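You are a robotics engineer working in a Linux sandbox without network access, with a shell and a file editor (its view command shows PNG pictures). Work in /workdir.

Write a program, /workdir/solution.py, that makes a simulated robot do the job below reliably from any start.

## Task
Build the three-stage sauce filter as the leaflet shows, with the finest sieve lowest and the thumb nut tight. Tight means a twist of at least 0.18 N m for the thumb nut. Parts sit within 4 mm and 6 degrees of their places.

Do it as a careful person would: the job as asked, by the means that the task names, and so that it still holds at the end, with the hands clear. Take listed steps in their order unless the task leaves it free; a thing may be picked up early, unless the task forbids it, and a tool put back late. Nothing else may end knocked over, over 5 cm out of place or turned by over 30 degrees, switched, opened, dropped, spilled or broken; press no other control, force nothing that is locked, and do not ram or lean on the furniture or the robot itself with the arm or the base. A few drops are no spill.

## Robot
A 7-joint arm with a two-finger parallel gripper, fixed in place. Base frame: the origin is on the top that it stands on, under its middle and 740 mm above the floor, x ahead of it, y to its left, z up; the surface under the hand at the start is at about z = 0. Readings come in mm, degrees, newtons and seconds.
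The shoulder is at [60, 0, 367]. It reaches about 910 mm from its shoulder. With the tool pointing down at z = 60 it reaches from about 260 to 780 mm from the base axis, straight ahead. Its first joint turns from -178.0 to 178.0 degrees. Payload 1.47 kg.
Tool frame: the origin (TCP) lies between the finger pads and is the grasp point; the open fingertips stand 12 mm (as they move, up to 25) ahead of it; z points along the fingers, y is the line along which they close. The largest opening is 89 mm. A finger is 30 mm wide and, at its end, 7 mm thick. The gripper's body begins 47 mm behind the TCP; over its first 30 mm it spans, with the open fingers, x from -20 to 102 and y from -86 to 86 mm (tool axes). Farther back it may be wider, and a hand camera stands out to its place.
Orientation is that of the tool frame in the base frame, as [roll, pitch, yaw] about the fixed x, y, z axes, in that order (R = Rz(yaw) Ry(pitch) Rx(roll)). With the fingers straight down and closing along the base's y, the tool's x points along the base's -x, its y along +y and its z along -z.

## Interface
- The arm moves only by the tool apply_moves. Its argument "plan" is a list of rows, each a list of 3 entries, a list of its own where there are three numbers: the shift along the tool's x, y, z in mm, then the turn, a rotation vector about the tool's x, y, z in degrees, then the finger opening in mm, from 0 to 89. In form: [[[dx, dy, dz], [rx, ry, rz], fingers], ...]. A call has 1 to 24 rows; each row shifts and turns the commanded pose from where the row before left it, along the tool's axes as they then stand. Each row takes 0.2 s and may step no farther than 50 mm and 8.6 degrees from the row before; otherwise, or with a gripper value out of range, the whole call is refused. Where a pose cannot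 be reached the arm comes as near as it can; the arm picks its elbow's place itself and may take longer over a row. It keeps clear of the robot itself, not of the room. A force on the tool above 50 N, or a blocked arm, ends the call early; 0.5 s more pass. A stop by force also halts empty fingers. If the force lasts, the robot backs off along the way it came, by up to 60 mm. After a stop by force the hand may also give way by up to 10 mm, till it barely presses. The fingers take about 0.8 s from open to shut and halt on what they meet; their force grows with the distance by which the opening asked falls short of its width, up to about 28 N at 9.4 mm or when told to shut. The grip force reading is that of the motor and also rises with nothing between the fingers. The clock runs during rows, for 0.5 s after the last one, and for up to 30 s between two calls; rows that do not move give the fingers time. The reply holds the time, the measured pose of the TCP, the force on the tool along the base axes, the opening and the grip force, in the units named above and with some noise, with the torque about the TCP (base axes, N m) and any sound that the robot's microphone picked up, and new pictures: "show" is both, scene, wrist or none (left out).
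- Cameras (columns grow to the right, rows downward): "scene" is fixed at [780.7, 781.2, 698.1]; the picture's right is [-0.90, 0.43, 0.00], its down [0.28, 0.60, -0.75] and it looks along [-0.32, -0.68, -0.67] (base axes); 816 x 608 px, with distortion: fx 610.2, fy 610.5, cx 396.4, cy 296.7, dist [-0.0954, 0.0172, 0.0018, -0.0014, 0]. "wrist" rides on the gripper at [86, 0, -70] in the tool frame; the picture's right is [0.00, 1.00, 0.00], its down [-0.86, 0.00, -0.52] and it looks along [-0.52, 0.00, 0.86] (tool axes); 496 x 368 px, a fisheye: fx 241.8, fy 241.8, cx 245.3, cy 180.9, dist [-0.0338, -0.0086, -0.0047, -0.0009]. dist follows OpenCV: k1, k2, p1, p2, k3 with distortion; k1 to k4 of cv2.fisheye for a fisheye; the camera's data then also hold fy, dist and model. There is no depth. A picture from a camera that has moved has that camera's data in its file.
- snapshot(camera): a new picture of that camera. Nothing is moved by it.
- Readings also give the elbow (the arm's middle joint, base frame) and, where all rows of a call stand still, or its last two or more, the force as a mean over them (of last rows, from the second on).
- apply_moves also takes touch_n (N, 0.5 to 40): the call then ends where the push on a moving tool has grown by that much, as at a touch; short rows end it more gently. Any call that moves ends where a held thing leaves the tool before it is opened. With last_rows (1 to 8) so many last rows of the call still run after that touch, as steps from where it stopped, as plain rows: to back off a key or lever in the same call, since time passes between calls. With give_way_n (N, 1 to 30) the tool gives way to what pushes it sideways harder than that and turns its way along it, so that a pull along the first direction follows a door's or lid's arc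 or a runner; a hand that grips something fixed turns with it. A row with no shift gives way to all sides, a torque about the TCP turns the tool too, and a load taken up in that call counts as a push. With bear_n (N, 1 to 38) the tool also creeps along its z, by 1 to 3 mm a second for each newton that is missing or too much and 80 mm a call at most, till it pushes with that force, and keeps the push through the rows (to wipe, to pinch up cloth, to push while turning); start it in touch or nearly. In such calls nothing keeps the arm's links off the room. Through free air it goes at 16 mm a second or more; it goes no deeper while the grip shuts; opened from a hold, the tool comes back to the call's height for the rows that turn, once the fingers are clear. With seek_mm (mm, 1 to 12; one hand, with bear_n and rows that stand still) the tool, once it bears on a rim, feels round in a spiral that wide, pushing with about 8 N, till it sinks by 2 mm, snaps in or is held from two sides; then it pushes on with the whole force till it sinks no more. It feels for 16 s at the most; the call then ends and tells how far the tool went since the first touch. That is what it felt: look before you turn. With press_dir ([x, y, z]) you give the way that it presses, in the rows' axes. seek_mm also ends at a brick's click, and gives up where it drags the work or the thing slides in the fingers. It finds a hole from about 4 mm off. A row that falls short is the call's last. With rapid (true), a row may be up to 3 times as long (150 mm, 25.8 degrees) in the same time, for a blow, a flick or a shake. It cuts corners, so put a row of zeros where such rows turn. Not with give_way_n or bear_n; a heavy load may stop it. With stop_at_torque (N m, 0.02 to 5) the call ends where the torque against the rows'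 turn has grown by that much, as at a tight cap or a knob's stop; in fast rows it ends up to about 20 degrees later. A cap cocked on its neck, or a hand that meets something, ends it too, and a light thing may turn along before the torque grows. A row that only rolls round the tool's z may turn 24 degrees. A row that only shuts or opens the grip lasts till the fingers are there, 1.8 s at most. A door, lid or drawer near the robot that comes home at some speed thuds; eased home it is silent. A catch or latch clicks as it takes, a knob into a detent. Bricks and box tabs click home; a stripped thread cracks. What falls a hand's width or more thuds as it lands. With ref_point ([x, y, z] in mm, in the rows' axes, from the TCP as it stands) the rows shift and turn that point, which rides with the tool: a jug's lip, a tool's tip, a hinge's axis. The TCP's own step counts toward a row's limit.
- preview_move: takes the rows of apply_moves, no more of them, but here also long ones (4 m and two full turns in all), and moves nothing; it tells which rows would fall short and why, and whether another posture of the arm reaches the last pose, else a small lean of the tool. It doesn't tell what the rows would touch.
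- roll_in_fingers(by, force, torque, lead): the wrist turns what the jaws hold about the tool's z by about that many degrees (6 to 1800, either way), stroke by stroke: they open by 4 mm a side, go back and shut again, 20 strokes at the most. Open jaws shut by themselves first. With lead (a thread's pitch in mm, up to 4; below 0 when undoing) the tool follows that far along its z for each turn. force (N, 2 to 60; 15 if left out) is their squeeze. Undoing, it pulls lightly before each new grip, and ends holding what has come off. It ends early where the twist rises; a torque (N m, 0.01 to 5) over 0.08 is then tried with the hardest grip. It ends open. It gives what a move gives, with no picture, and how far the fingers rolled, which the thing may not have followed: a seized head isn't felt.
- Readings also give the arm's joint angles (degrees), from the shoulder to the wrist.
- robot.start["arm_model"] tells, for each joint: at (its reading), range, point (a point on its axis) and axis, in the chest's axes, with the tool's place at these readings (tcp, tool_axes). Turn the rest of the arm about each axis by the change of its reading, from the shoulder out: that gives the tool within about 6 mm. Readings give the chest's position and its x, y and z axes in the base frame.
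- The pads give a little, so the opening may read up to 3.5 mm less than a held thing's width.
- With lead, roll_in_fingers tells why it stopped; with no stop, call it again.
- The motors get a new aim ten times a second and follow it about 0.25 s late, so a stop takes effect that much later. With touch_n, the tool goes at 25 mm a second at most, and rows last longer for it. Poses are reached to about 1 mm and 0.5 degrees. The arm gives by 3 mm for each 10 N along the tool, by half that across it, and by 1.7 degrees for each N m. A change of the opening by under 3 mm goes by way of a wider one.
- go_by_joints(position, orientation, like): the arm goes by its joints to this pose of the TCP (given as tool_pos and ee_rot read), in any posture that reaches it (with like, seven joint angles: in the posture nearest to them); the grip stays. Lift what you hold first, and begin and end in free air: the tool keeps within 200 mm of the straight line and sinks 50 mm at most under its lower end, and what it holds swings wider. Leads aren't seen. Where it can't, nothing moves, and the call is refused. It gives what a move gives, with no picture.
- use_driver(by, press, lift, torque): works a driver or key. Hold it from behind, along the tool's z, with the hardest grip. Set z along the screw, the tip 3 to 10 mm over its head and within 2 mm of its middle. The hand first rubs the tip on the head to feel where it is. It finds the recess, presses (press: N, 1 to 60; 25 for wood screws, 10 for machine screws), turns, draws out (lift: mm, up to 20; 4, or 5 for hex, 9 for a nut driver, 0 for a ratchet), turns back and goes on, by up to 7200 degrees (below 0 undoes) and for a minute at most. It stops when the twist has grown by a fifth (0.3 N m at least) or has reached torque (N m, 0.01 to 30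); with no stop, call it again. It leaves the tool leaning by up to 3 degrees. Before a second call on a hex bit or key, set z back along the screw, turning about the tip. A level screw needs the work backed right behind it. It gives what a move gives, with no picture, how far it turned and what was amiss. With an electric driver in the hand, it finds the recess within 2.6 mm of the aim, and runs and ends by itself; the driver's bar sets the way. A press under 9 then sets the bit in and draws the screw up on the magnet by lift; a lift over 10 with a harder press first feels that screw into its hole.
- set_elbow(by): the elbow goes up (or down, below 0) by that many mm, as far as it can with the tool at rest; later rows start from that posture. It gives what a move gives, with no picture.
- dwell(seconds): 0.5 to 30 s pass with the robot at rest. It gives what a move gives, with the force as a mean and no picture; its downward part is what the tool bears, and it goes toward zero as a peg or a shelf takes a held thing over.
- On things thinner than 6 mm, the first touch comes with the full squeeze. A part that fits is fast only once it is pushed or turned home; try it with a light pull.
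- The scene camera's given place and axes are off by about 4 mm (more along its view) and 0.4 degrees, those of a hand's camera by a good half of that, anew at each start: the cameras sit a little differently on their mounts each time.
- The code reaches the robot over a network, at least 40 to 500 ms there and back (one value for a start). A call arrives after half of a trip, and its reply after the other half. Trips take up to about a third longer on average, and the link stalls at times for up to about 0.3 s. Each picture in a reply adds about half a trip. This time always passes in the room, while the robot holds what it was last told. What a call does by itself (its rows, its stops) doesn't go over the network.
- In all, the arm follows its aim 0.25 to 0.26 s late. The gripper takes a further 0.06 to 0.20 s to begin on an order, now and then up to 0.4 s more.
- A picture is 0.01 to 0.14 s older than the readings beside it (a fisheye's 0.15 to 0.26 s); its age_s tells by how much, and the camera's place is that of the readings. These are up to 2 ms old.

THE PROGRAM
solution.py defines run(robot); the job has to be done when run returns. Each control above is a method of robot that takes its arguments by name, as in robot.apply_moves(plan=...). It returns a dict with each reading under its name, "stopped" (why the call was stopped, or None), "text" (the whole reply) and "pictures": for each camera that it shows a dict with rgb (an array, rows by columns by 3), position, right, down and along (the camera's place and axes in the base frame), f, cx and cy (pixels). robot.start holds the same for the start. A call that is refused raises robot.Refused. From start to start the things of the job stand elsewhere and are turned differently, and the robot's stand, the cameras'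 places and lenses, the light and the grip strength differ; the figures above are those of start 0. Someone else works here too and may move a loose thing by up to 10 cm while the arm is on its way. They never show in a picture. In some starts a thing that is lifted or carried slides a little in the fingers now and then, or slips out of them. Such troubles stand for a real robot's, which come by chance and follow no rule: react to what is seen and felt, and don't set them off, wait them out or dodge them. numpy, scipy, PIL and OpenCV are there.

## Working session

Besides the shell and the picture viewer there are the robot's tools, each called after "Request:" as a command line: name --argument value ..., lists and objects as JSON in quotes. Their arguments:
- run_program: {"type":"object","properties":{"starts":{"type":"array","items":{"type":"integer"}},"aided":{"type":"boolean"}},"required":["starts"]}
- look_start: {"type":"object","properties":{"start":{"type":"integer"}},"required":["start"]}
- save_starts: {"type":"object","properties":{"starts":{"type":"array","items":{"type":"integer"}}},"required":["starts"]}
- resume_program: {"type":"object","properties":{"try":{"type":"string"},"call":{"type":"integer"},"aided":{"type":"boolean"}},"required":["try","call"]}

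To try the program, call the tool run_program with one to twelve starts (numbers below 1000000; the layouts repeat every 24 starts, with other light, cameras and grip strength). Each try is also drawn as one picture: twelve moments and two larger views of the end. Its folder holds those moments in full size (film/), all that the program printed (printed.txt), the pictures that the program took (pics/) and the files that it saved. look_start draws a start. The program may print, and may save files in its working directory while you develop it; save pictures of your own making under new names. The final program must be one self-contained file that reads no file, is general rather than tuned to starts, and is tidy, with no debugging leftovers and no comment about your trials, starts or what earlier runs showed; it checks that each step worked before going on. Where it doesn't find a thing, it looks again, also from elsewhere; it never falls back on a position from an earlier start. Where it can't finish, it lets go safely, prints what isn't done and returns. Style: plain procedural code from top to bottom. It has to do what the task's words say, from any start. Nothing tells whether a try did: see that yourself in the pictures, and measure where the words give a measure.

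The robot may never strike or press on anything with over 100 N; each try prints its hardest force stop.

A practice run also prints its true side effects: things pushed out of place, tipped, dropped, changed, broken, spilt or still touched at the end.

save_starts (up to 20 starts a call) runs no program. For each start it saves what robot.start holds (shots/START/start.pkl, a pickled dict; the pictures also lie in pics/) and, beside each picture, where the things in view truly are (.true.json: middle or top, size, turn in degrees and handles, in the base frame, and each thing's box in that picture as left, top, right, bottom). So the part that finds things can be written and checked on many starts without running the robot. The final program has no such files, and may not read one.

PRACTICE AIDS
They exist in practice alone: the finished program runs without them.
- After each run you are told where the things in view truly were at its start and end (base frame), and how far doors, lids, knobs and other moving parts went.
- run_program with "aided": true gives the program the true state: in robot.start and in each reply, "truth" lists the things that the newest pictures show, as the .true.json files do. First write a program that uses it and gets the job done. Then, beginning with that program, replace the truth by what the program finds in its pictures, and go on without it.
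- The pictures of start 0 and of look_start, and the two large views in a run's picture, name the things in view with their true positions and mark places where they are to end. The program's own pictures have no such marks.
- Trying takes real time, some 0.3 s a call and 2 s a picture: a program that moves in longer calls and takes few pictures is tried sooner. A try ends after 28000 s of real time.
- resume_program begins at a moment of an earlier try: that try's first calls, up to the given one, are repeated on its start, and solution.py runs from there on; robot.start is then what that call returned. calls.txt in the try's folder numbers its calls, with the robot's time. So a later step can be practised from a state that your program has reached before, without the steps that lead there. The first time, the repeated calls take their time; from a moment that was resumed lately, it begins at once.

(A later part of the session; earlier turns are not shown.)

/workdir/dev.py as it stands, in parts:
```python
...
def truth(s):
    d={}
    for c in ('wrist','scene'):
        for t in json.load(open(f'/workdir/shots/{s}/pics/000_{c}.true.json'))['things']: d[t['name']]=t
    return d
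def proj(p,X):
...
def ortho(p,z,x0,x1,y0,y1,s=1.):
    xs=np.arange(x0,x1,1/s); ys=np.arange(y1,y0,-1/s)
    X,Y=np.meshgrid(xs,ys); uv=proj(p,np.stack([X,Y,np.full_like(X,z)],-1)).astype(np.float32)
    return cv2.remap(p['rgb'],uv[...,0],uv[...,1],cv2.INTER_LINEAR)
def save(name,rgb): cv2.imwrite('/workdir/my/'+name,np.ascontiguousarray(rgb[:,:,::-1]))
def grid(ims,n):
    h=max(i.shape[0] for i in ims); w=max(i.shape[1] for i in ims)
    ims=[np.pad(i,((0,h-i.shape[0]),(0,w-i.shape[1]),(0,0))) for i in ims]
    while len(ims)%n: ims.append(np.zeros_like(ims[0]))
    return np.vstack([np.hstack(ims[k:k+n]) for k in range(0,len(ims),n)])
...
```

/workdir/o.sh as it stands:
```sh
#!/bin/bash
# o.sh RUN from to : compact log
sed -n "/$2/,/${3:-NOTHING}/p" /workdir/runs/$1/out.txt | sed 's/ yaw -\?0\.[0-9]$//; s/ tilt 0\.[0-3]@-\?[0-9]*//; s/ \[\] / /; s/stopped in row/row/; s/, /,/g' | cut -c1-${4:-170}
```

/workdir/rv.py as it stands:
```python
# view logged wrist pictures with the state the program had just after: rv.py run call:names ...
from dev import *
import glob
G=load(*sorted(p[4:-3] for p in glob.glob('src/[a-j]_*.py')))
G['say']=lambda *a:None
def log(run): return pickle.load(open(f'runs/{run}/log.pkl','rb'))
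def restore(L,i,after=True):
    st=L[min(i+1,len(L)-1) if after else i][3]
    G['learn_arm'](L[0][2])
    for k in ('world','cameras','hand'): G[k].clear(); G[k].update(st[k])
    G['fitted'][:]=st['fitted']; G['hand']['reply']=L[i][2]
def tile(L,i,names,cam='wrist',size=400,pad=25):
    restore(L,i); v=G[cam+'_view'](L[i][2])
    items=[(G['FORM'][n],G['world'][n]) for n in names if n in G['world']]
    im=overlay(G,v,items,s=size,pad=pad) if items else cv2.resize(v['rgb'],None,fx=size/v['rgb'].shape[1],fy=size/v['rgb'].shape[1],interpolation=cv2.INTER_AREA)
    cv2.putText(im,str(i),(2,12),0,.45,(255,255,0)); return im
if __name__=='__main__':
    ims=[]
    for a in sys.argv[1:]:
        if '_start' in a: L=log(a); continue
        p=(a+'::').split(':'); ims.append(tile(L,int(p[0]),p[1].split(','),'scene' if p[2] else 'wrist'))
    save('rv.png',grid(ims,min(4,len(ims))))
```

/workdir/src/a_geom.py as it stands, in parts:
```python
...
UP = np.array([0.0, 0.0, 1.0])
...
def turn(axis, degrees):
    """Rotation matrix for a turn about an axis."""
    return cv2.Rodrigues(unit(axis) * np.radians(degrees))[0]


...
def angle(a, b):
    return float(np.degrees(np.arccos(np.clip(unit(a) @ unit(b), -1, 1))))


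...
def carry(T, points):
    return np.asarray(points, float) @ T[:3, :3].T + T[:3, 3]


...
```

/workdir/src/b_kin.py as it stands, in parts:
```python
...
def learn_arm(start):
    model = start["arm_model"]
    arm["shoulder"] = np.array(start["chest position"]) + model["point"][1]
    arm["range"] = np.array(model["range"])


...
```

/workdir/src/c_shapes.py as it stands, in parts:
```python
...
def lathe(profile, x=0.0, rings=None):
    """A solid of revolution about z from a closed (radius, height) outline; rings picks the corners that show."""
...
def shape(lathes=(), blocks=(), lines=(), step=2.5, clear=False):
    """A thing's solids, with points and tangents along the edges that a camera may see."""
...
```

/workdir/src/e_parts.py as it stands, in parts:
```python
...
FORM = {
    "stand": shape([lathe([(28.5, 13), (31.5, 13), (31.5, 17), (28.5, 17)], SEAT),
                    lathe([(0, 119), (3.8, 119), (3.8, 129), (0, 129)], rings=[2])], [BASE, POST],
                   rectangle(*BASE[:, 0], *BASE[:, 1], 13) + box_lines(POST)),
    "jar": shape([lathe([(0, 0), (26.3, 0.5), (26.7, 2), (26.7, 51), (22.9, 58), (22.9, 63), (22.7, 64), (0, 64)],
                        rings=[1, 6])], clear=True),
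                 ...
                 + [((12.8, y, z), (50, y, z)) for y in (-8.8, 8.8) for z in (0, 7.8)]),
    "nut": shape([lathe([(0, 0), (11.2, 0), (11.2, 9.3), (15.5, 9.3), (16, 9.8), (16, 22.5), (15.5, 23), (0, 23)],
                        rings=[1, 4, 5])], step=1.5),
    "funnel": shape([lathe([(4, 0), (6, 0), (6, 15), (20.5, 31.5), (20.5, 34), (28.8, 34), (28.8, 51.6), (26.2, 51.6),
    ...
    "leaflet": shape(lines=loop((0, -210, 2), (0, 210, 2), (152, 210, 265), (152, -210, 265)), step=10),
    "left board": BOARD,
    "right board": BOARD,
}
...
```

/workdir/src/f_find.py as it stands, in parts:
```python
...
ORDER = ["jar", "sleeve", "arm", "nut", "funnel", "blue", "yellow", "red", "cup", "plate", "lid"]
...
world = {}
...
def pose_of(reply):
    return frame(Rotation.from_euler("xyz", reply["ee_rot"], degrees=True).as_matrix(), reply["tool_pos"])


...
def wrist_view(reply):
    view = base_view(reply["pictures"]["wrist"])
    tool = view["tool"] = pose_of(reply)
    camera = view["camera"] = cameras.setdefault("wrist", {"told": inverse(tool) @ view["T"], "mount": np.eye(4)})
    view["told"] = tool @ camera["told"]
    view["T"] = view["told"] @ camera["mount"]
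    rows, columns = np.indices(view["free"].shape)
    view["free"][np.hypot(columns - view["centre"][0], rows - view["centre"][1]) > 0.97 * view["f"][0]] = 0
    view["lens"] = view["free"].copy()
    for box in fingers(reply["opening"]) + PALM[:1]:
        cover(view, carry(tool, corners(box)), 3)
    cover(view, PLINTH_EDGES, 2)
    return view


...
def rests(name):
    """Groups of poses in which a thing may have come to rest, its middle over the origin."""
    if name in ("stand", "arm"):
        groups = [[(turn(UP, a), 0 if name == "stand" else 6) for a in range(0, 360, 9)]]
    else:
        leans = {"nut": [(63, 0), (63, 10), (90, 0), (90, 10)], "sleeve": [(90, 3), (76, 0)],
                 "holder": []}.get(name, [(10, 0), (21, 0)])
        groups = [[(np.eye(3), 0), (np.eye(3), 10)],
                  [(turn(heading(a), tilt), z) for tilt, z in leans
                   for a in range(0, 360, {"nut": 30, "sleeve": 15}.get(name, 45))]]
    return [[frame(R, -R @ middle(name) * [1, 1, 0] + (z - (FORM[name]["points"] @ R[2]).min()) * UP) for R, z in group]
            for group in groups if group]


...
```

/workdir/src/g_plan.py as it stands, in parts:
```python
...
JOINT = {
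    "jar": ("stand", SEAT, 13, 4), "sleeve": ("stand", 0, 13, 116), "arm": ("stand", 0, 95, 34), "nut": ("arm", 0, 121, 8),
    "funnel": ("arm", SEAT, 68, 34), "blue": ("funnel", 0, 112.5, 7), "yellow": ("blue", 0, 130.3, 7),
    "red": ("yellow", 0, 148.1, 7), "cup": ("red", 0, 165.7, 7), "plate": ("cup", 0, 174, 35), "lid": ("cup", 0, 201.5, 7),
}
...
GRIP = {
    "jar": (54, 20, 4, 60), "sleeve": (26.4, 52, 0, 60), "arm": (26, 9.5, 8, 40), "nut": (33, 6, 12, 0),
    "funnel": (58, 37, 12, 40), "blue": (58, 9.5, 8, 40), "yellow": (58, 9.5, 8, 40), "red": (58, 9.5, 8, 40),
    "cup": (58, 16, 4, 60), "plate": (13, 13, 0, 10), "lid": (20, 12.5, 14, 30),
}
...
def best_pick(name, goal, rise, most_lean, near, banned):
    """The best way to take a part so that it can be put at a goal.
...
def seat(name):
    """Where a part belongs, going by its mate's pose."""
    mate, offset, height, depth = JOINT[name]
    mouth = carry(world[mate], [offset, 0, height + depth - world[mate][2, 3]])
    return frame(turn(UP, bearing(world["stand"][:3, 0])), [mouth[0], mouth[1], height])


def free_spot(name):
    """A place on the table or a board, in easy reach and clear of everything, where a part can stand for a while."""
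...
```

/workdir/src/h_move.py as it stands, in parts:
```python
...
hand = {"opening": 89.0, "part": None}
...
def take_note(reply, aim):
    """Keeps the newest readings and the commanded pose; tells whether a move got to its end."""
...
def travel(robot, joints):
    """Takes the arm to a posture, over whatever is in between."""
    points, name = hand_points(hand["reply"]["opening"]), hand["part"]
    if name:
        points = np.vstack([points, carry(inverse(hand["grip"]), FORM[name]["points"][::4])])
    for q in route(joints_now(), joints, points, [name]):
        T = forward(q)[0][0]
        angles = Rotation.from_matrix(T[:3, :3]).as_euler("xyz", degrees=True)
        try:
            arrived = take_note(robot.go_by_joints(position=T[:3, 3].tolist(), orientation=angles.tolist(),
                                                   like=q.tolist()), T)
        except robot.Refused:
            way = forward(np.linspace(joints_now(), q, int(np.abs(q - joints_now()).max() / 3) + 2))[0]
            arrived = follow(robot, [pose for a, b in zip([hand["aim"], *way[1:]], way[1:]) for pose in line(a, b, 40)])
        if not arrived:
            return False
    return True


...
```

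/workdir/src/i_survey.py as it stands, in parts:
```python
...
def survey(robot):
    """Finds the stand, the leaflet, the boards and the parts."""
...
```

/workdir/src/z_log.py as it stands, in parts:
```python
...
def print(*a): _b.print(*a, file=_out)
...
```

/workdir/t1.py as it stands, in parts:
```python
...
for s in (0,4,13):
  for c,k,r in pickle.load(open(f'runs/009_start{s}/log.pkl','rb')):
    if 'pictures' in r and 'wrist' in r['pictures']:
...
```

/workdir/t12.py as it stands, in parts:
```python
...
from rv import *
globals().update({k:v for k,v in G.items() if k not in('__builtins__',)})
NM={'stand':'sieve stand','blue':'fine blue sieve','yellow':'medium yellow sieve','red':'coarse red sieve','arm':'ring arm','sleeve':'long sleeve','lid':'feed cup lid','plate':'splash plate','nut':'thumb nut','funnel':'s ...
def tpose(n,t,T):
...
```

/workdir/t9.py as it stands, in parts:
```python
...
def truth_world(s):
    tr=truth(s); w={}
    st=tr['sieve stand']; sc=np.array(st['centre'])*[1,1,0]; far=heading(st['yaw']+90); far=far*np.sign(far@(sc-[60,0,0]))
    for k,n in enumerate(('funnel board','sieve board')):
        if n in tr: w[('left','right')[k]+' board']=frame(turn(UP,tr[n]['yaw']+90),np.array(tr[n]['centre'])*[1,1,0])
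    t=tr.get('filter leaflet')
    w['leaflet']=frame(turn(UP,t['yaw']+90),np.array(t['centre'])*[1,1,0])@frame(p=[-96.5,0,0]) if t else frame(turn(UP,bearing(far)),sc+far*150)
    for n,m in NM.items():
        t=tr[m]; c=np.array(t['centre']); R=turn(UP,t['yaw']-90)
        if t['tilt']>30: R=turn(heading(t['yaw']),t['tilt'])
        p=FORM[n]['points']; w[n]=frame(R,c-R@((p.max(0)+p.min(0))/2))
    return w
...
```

View /workdir/runs/011_start17/film.png

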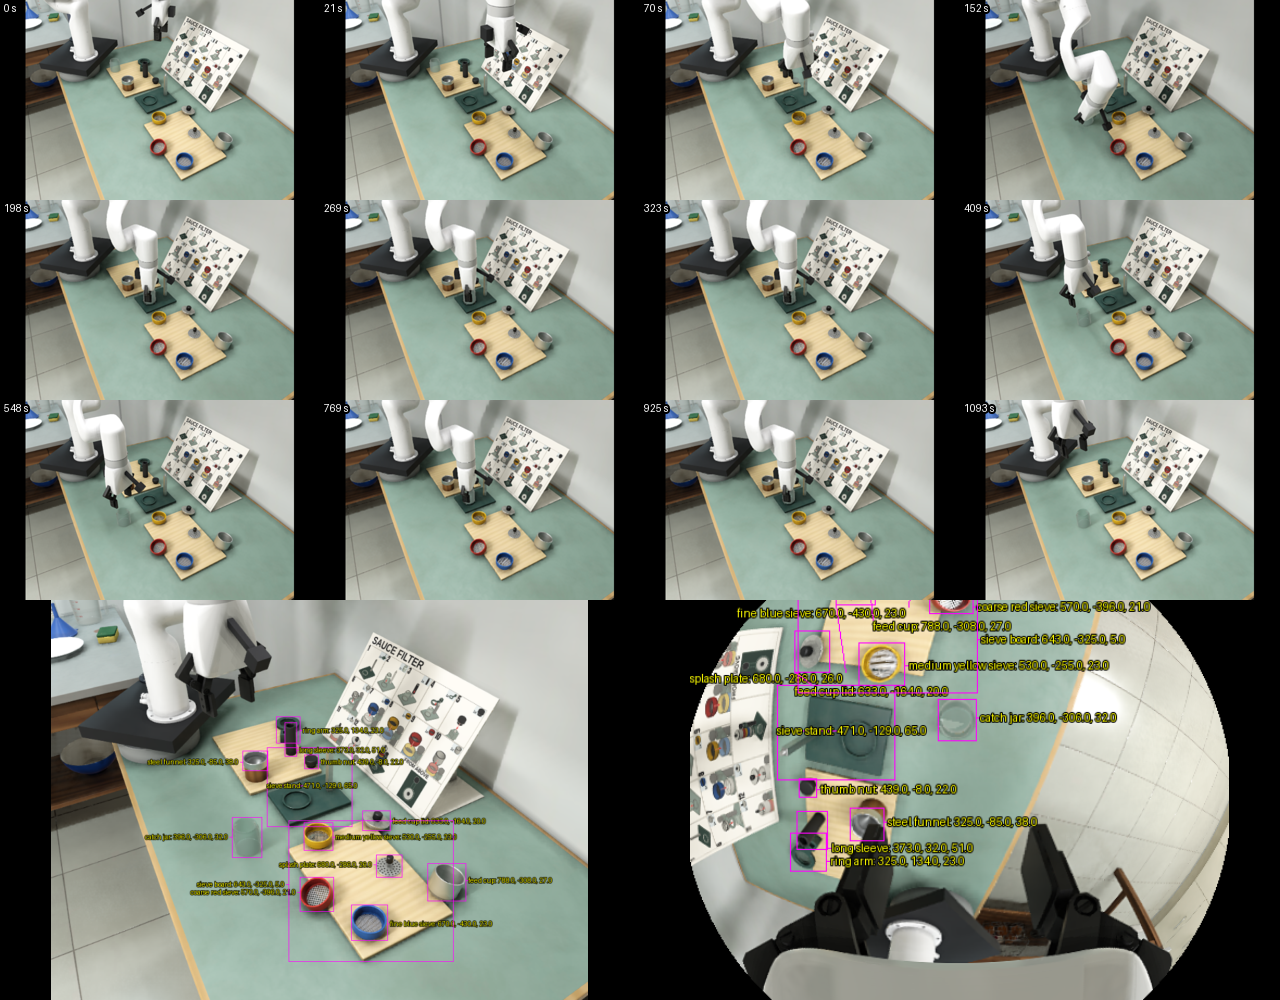

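```bash
cd /workdir; ./o.sh 011_start12 "plan funnel" | grep -v "track\|close\|level\|shut\|row.*touch" | cut -c1-110; echo; ./o.sh 011_start18 "plan nut" "plan funnel" 260 | grep -v "track\|close\|level";  ./o.sh 011_start18 "check red" | head
```

```text
#90 t403 plan funnel 2.91 [551.9,311.6,10.0]
#96  ! row 7: the held thing left the tool [0.0,0.4,0.2]
The funnel slipped out; looking for it.
#98 t427 plan funnel 2.80 [559.3,308.3,10.0] yaw 2.1
#106 t452 grip funnel 0.62 [0.3,0.2,0.2]
#106 t452 mate arm 0.55 [556.7,103.8,95.0] yaw 151.9
#107 t454 grip funnel 0.65 [0.0,-0.0,0.1]
#107 t454 mate arm 0.42 [556.2,103.4,95.0] yaw 152.0
#108 t459 pushed funnel 1.07 [0.7,-0.0,1.1] yaw -119.6
#111 t463 check funnel 0.66 [0.5,-0.3,0.9] tilt 0.6@160
#111 t463 plan blue 2.99 [206.7,-36.7,10.0]
#119 t480 grip blue 0.59 [-0.3,0.0,0.1]
#119 t480 mate funnel 0.36 [481.5,142.3,68.0] yaw 148.9
#120 t481 grip blue 0.52 [-0.0,0.1,-0.0]
#120 t481 mate funnel 0.37 [481.6,142.2,68.0] yaw 149.0
#121 t485 pushed blue 1.59 [-0.0,-0.5,1.6] yaw -134.9
#124 t489 check blue 0.53 [-1.7,-1.7,2.0] tilt 1.9@17
#124 t489 plan yellow 1.43 [350.5,80.7,10.0]
#133 t510 grip yellow 0.52 [-0.3,-0.6,-0.2]
#133 t510 mate blue 0.39 [482.3,141.9,112.5] yaw 148.7
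#134 t512 grip yellow 0.60 [-0.1,-0.1,-0.0]
#134 t512 mate blue 0.38 [482.2,141.7,112.5] yaw 148.7
#135 t515 pushed yellow 1.72 [-0.0,-0.1,1.7] yaw -179.9
#138 t519 check yellow 0.57 [0.1,-0.9,1.8] tilt 0.4@21
#138 t519 plan red 1.68 [287.2,0.1,10.0]
#147 t540 grip red 0.45 [-0.3,0.0,0.1]
#147 t540 mate yellow 0.39 [481.2,141.9,130.3] yaw 148.7
#148 t542 grip red 0.44 [0.1,-0.1,0.0]
#148 t542 mate yellow 0.38 [480.9,141.9,130.3] yaw 148.7
#149 t545 pushed red 2.14 [-0.1,-0.7,2.1] yaw -134.9
#150 t562 sought red 1.24 [-0.2,-1.7,1.2] yaw -133.4
#153 t567 check red 0.58 [-0.8,-1.9,2.3]
#153 t567 plan cup 1.03 [274.2,-153.9,10.0]
#162 t588 grip cup 0.66 [-0.3,0.2,-0.0]
#162 t588 mate red 0.41 [481.6,143.5,148.1] yaw 148.8
#163 t589 grip cup 0.67 [0.0,-0.0,-0.0]
#163 t589 mate red 0.38 [481.5,143.1,148.1] yaw 148.8
#164 t593 pushed cup 1.93 [-0.2,0.1,1.9] yaw -105.1
#165 t610 sought cup 1.00 [-0.9,-1.4,1.0] tilt 0.4@73 yaw -104.3
#168 t615 check cup 0.66 [-0.5,-1.2,1.5]
#168 t615 plan plate 0.98 [318.7,-81.0,10.0]
#178 t632 grip plate 0.55 [-0.2,0.1,-0.2]
#178 t632 mate cup 0.51 [481.8,143.7,165.7] yaw 148.8
#179 t634 grip plate 0.53 [0.2,0.1,-0.1]
#179 t634 mate cup 0.54 [481.6,143.6,165.7] yaw 148.9
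#180 t638 pushed plate 1.28 [-0.7,-0.6,1.3] yaw -120.0
#183 t642 check plate 0.43 [-1.1,-0.8,1.6] tilt 1.4@33
#183 t642 plan lid 1.44 [420.9,-28.2,10.0]
#193 t661 grip lid 0.47 [-0.4,0.2,0.0] tilt 0.6@177
#193 t661 mate cup 0.54 [482.1,143.1,165.7] yaw 149.0
#194 t662 grip lid 0.49 [-0.0,0.0,-0.1] tilt 0.4@-179
#194 t662 mate cup 0.52 [482.0,143.3,165.7] yaw 148.9
#195 t666 pushed lid 2.04 [-0.2,0.5,2.0] yaw -120.3
#196 t683 sought lid 0.30 [-1.5,0.3,0.3] tilt 0.4@44 yaw -120.4
#199 t688 check lid 0.63 [-1.4,1.2,1.0]

#54 t165 plan nut 0.84 [597.3,132.0,10.0]
#60 t176 shut nut 33.40 [-0.2,-0.0,31.1] tilt 179.8@153 yaw -105.1
#64 t181 grip nut 0.40 [0.3,1.0,-0.0]
#64 t181 mate arm 0.57 [489.3,84.2,95.0] yaw 130.4
#65 t182 grip nut 0.37 [-0.1,0.0,-0.0]
#65 t182 mate arm 0.60 [489.4,84.4,95.0] yaw 130.5
#66  ! row 7: touch [0.0,0.9,0.6]
#66 t184 pushed nut 7.37 [0.6,0.1,7.4] tilt 0.4@86 yaw -165.3
#67 t202 sought nut 7.08 [-2.8,1.5,7.1] tilt 0.7@101 yaw -169.1
#69 t204 grip nut 0.37 [0.1,0.4,0.0] tilt 0.8@77
#69 t204 mate arm 0.49 [488.1,77.9,95.0] yaw 129.2
#70  ! row 7: touch [0.4,1.2,-0.2]
#70 t206 pushed nut 7.49 [0.1,-0.4,7.5] yaw -165.0
#71 t223 sought nut 6.80 [-5.2,4.5,6.8] yaw -168.8
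{'stopped': None,'time_s': 286.6,'tool_pos': [487.1,70.7,157.2],'ee_rot': [179.6,1.5,-155.6],'opening': 48.3,'fingers rolled': 910.0,'strokes': 6}
{'stopped': None,'time_s': 350.7,'tool_pos': [487.5,70.6,154.2],'ee_rot': [179.7,1.2,-155.8],'opening': 49.9,'fingers rolled': 900.0,'strokes': 6}
#74  ! the twist at the wrist rose to the torque asked for [0.7,-0.6,-0.5]
{'stopped': 'the twist at the wrist rose to the torque asked for','time_s': 396.5,'tool_pos': [487.5,70.8,153.0],'ee_rot': [-179.3,-1.0,0.3],'opening': 49.1,'fingers rolled': 364.0,'strokes': 5}
#77 t400 check nut 0.48 [-4.8,3.8,-0.9] tilt 3.9@98
#77 t400 plan funnel 2.88 [533.4,269.8,10.0]
#133 t514 check red 0.53 [0.4,-0.8,2.9] tilt 0.5@152
#133 t514 plan cup inf 
Not done: there is no way to take the cup; still to fit: cup,plate,lid.
```

```bash
cd /workdir; python rv.py 011_start12 76:nut 81:nut,arm 82:nut,arm 90:nut,arm 011_start18 58:nut 64:nut,arm 69:nut,arm 77:nut,arm
```

```text
(no output)
```

View /workdir/my/rv.png

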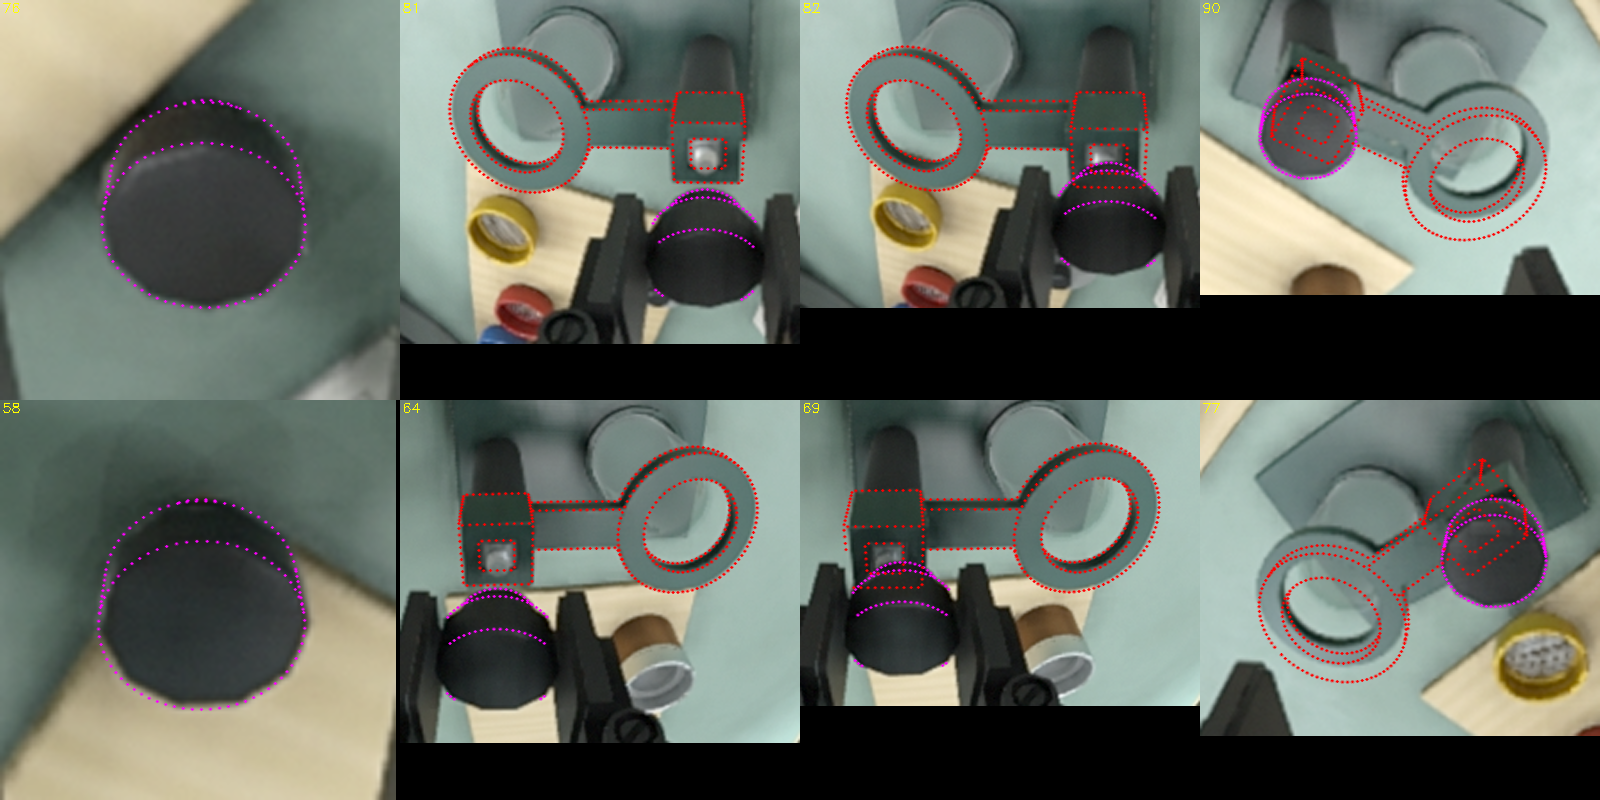

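```bash
cd /workdir; python - <<'E'
p='src/e_parts.py'; s=open(p).read()
s=s.replace('''shape([lathe([(0, 0), (11.2, 0), (11.2, 9.3), (15.5, 9.3), (16, 9.8), (16, 22.5), (15.5, 23), (0, 23)],
                        rings=[1, 4, 5])], step=1.5)''','''shape([lathe([(0, 0), (11.2, 0), (11.2, 9.7), (16, 9.7), (16, 22.7), (0, 22.7)], rings=[1, 3, 4])], step=1.5)''')
s=s.replace('(0, 0), (26.3, 0.5), (26.7, 2)','(0, 0), (26.3, 0), (26.7, 2)')
open(p,'w').write(s)
p='src/f_find.py'; s=open(p).read()
s=s.replace('''    if name in ("stand", "arm"):
        groups = [[(turn(UP, a), 0 if name == "stand" else 6) for a in range(0, 360, 9)]]''','''    if name in ("stand", "arm"):
        groups = [[(turn(UP, a), 13 if name == "stand" else 6) for a in range(0, 360, 9)]]''')
open(p,'w').write(s)
p='src/g_plan.py'; s=open(p).read()
s=s.replace('''SEAT, 68, 34), "blue": ("funnel", 0, 112.5, 7), "yellow": ("blue", 0, 130.3, 7),
    "red": ("yellow", 0, 148.1, 7), "cup": ("red", 0, 165.7, 7), "plate": ("cup", 0, 174, 35), "lid": ("cup", 0, 201.5, 7),''','''SEAT, 69, 34), "blue": ("funnel", 0, 114, 7), "yellow": ("blue", 0, 132, 7),
    "red": ("yellow", 0, 150, 7), "cup": ("red", 0, 167.6, 7), "plate": ("cup", 0, 175.5, 35), "lid": ("cup", 0, 203.3, 7),''')
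open(p,'w').write(s)
E
cat > t14.py <<'E'
# offline: survey from logged pictures, compare with truth, then plan everything
from rv import *
import time,builtins
globals().update({k:v for k,v in G.items() if k not in('__builtins__',)})
NM={'stand':'sieve stand','blue':'fine blue sieve','yellow':'medium yellow sieve','red':'coarse red sieve','arm':'ring arm','sleeve':'long sleeve','lid':'feed cup lid','plate':'splash plate','nut':'thumb nut','funnel':'steel funnel','cup':'feed cup','jar':'catch jar'}
class Fake:
    Refused=KeyError
    def __init__(s,L):
        s.start=L[0][2]; P=[e[2] for e in L[1:] if 'wrist' in e[2].get('pictures',{})]; s.last=s.start
        s.both=[r for r in P if 'scene' in r['pictures']][:3]; s.one=[r for r in P[:3] if 'scene' not in r['pictures']] or [s.both[1]]
        s.one+=s.one[-1:]*3
    def go_by_joints(s,**k): return s.last
    def apply_moves(s,show=None,**k):
        if show: s.last=(s.both if show=='both' else s.one).pop(0)
        return s.last
Q={}
def note(tag,n,q,T): Q[n]=q
def replay(run):
    L=log(run); R=Fake(L)
    for k in ('world','cameras','fitted'): G[k].clear()
    hand.update(opening=89.,part=None); G['say']=note; Q.clear()
    learn_arm(R.start); take_note(R.start,pose_of(R.start)); survey(R); return L
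def plan_all():
    out=[]; q=np.array([0,0,0,110,0,60,0.])
    for n in ORDER:
        if n not in world: continue
        p=best_pick(n,seat(n),JOINT[n][3]+25,GRIP[n][3],q,[]); tag=f'{n} {p[0]:.0f}'
        if p[0]>12: tag+=f' aside {best_pick(n,free_spot(n),40,60,q,[])[0]:.0f}'
        if p[0]>6: out.append(tag)
        world[n]=seat(n)
    return ', '.join(out)
if __name__=='__main__':
  for run in sys.argv[1:]:
    t0=time.time(); L=replay(run); s=int(run.split('start')[1]); tr=truth(s%24); out=[]
    for n,m in NM.items():
        if n not in world: out.append(f'{n} MISSING {Q.get(n,0):.2f}'); continue
        p=FORM[n]['points']; c=carry(world[n],(p.max(0)+p.min(0)*[1,1,0])/2); e=np.linalg.norm(c-tr[m]['centre']); t=angle(world[n][:3,2],UP); dt=min(abs(t-tr[m]['tilt']),abs(180-t-tr[m]['tilt']) if n=='sleeve' else 999)
        if e>4 or dt>5 or Q[n]<.36: out.append(f"{n} q{Q[n]:.2f} {e:.0f}mm tilt {t:.0f}/{tr[m]['tilt']}")
    pickle.dump((dict(world),dict(cameras)),open(f'my/world_{run}.pkl','wb'))
    print(run,f'{time.time()-t0:.0f}s stand {Q["stand"]:.2f}',[f'{Q[n]:.2f}' for n in('leaflet','left board','right board','holder')],' | '.join(out),' PLAN',plan_all(),flush=True)
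E
cat > par.sh <<'E'
#!/bin/bash
# par.sh script args... : two procs
cd /workdir; export OMP_NUM_THREADS=1 OPENBLAS_NUM_THREADS=1; s=$1; shift; a=(); b=(); i=0; for x in "$@"; do if ((i++%2)); then a+=($x); else b+=($x); fi; done
python $s "${a[@]}" > o1.txt 2>&1 & python $s "${b[@]}" > o2.txt 2>&1; wait; cat o2.txt o1.txt
E
chmod +x par.sh; ./par.sh t14.py 010_start3 011_start{0,12,17,18} 009_start{1,4,6,8,10,11,13,14,16,19}
```

```text
010_start3 60s stand 0.53 ['0.74', '0.68', '0.60', '0.14']   PLAN 
011_start12 42s stand 0.56 ['0.83', '0.61', '0.71', '0.18']   PLAN 
Traceback (most recent call last):
  File "/workdir/t14.py", line 40, in <module>
    print(run,f'{time.time()-t0:.0f}s stand {Q["stand"]:.2f}',[f'{Q[n]:.2f}' for n in('leaflet','left board','right board','holder')],' | '.join(out),' PLAN',plan_all(),flush=True)
                                                                                                                                                              ~~~~~~~~^^
  File "/workdir/t14.py", line 27, in plan_all
    p=best_pick(n,seat(n),JOINT[n][3]+25,GRIP[n][3],q,[]); tag=f'{n} {p[0]:.0f}'
                  ~~~~^^^
  File "<string>", line 988, in seat
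KeyError: 'cup'
011_start0 67s stand 0.53 ['0.71', '0.66', '0.64', '0.20']   PLAN 
011_start17 49s stand 0.49 ['0.81', '0.56', '0.62', '0.16'] cup q0.47 5mm tilt 23/16  PLAN 
009_start1 32s stand 0.52 ['0.83', '0.57', '0.66', '0.62']   PLAN 
009_start6 31s stand 0.54 ['0.77', '0.58', '0.62', '0.22'] nut q0.33 4mm tilt 0/63  PLAN 
009_start10 33s stand 0.52 ['0.79', '0.59', '0.57', '0.72'] nut q0.47 2mm tilt 68/63 | cup q0.50 3mm tilt 22/17  PLAN sleeve 8, nut inf aside inf
009_start13 59s stand 0.55 ['0.83', '0.60', '0.59', '0.21']   PLAN sleeve 11
009_start16 52s stand 0.55 ['0.79', '0.55', '0.66', '0.20']   PLAN 
```

```bash
cd /workdir; sed -i "s/        if n not in world: continue/        if n not in world: world[n]=seat(n); continue/" t14.py; grep "find cup" runs/011_start18/out.txt; python - <<'E'
from rv import *
L=log('011_start18'); ims=[]
for i,e in enumerate(L[:12]):
    for c,p in e[2].get('pictures',{}).items():
        if i and (c=='wrist' or i>7):
            im=p['rgb'].copy(); uv=proj(p,np.array([233,-218,28.])).astype(int); cv2.circle(im,tuple(uv.tolist()),35,(255,0,255),1); ims.append(im[:368,-496:] if c=='scene' else im)
save('rv.png',grid(ims,3))
E
```

```text
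#8 t16 find cup 0.33 [532.8, 266.1, -6.9] tilt 9.1@-96 yaw 0.0
```

View /workdir/my/rv.png

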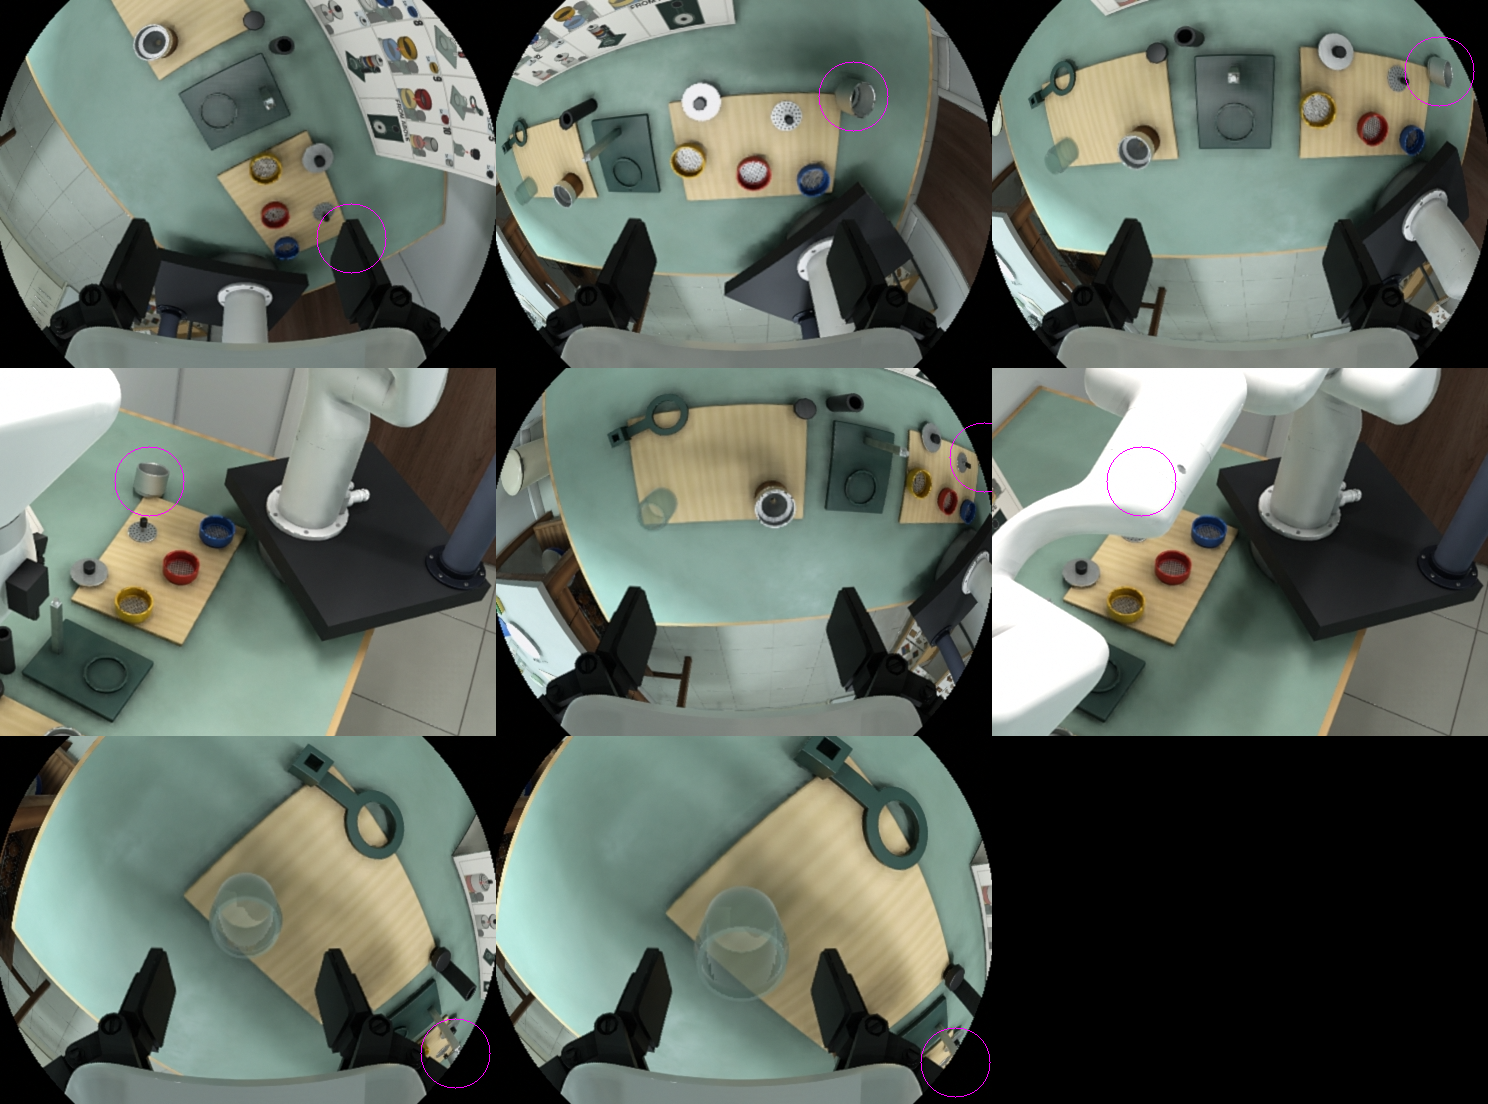

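```bash
cd /workdir; python - <<'E'
from rv import *
ims=[]
for s,n in ((10,'thumb nut'),(8,'thumb nut'),(6,'thumb nut'),(19,'thumb nut'),(10,'long sleeve'),(11,'long sleeve'),(13,'long sleeve'),(4,'long sleeve')):
    L=log(f'009_start{s}'); c=np.array(truth(s)[n]['centre'])
    P=[e[2]['pictures']['wrist'] for e in L[1:] if 'wrist' in e[2].get('pictures',{})]; p=min(P,key=lambda p:np.linalg.norm(p['position']-c))
    im=ortho(p,15,c[0]-110,c[0]+110,c[1]-110,c[1]+110,1.7); cv2.putText(im,f'{s} {c}',(2,12),0,.45,(255,255,0)); ims.append(im)
save('rv.png',grid(ims,4))
print({k:(v['centre'],v['yaw'],v['tilt']) for k,v in truth(2).items() if k in('ring arm','catch jar','long sleeve','funnel board')})
E
```

```text
{'catch jar': ([679.0, 439.0, 42.0], -135.0, 0), 'long sleeve': ([615.0, 375.0, 51.0], -135.0, 0), 'ring arm': ([777.0, 314.0, 22.0], -139.0, 8), 'funnel board': ([650.0, 333.0, 23.0], -135.0, 0)}
```

View /workdir/my/rv.png

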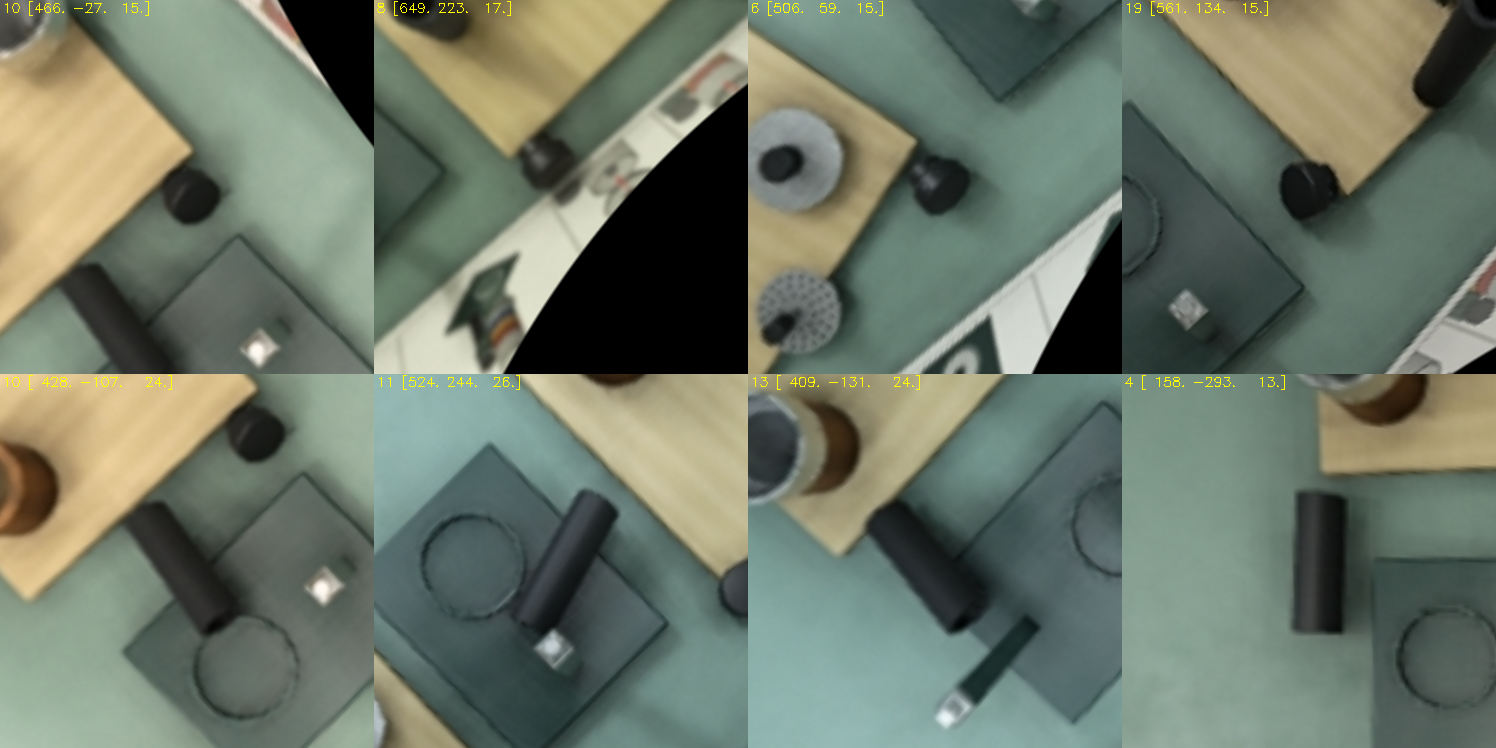

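```bash
cd /workdir; ls; cat mk.sh; wc -l src/*.py
```

```text
__pycache__
dev.py
geo1.py
geo2.py
geo3.py
geo4.py
geo5.py
kin_test.py
mk.sh
my
o.sh
o1.txt
o2.txt
par.sh
pics
runs
rv.py
shots
solution.py
src
start0
t1.py
t10.py
t11.py
t12.py
t13.py
t14.py
t2.py
t3.py
t4.py
t5.py
t6.py
t7.py
t8.py
t9.py
#!/bin/bash
cd /workdir; cat src/[a-j]_*.py src/z_log.py > solution.py; python -c "import solution"
   61 src/a_geom.py
   74 src/b_kin.py
  100 src/c_shapes.py
  181 src/d_view.py
  148 src/e_parts.py
  260 src/f_find.py
  209 src/g_plan.py
   96 src/h_move.py
  148 src/i_survey.py
  229 src/j_work.py
   24 src/x_hand.py
   53 src/x_show.py
   71 src/x_t.py
   34 src/z_log.py
 1688 total
```

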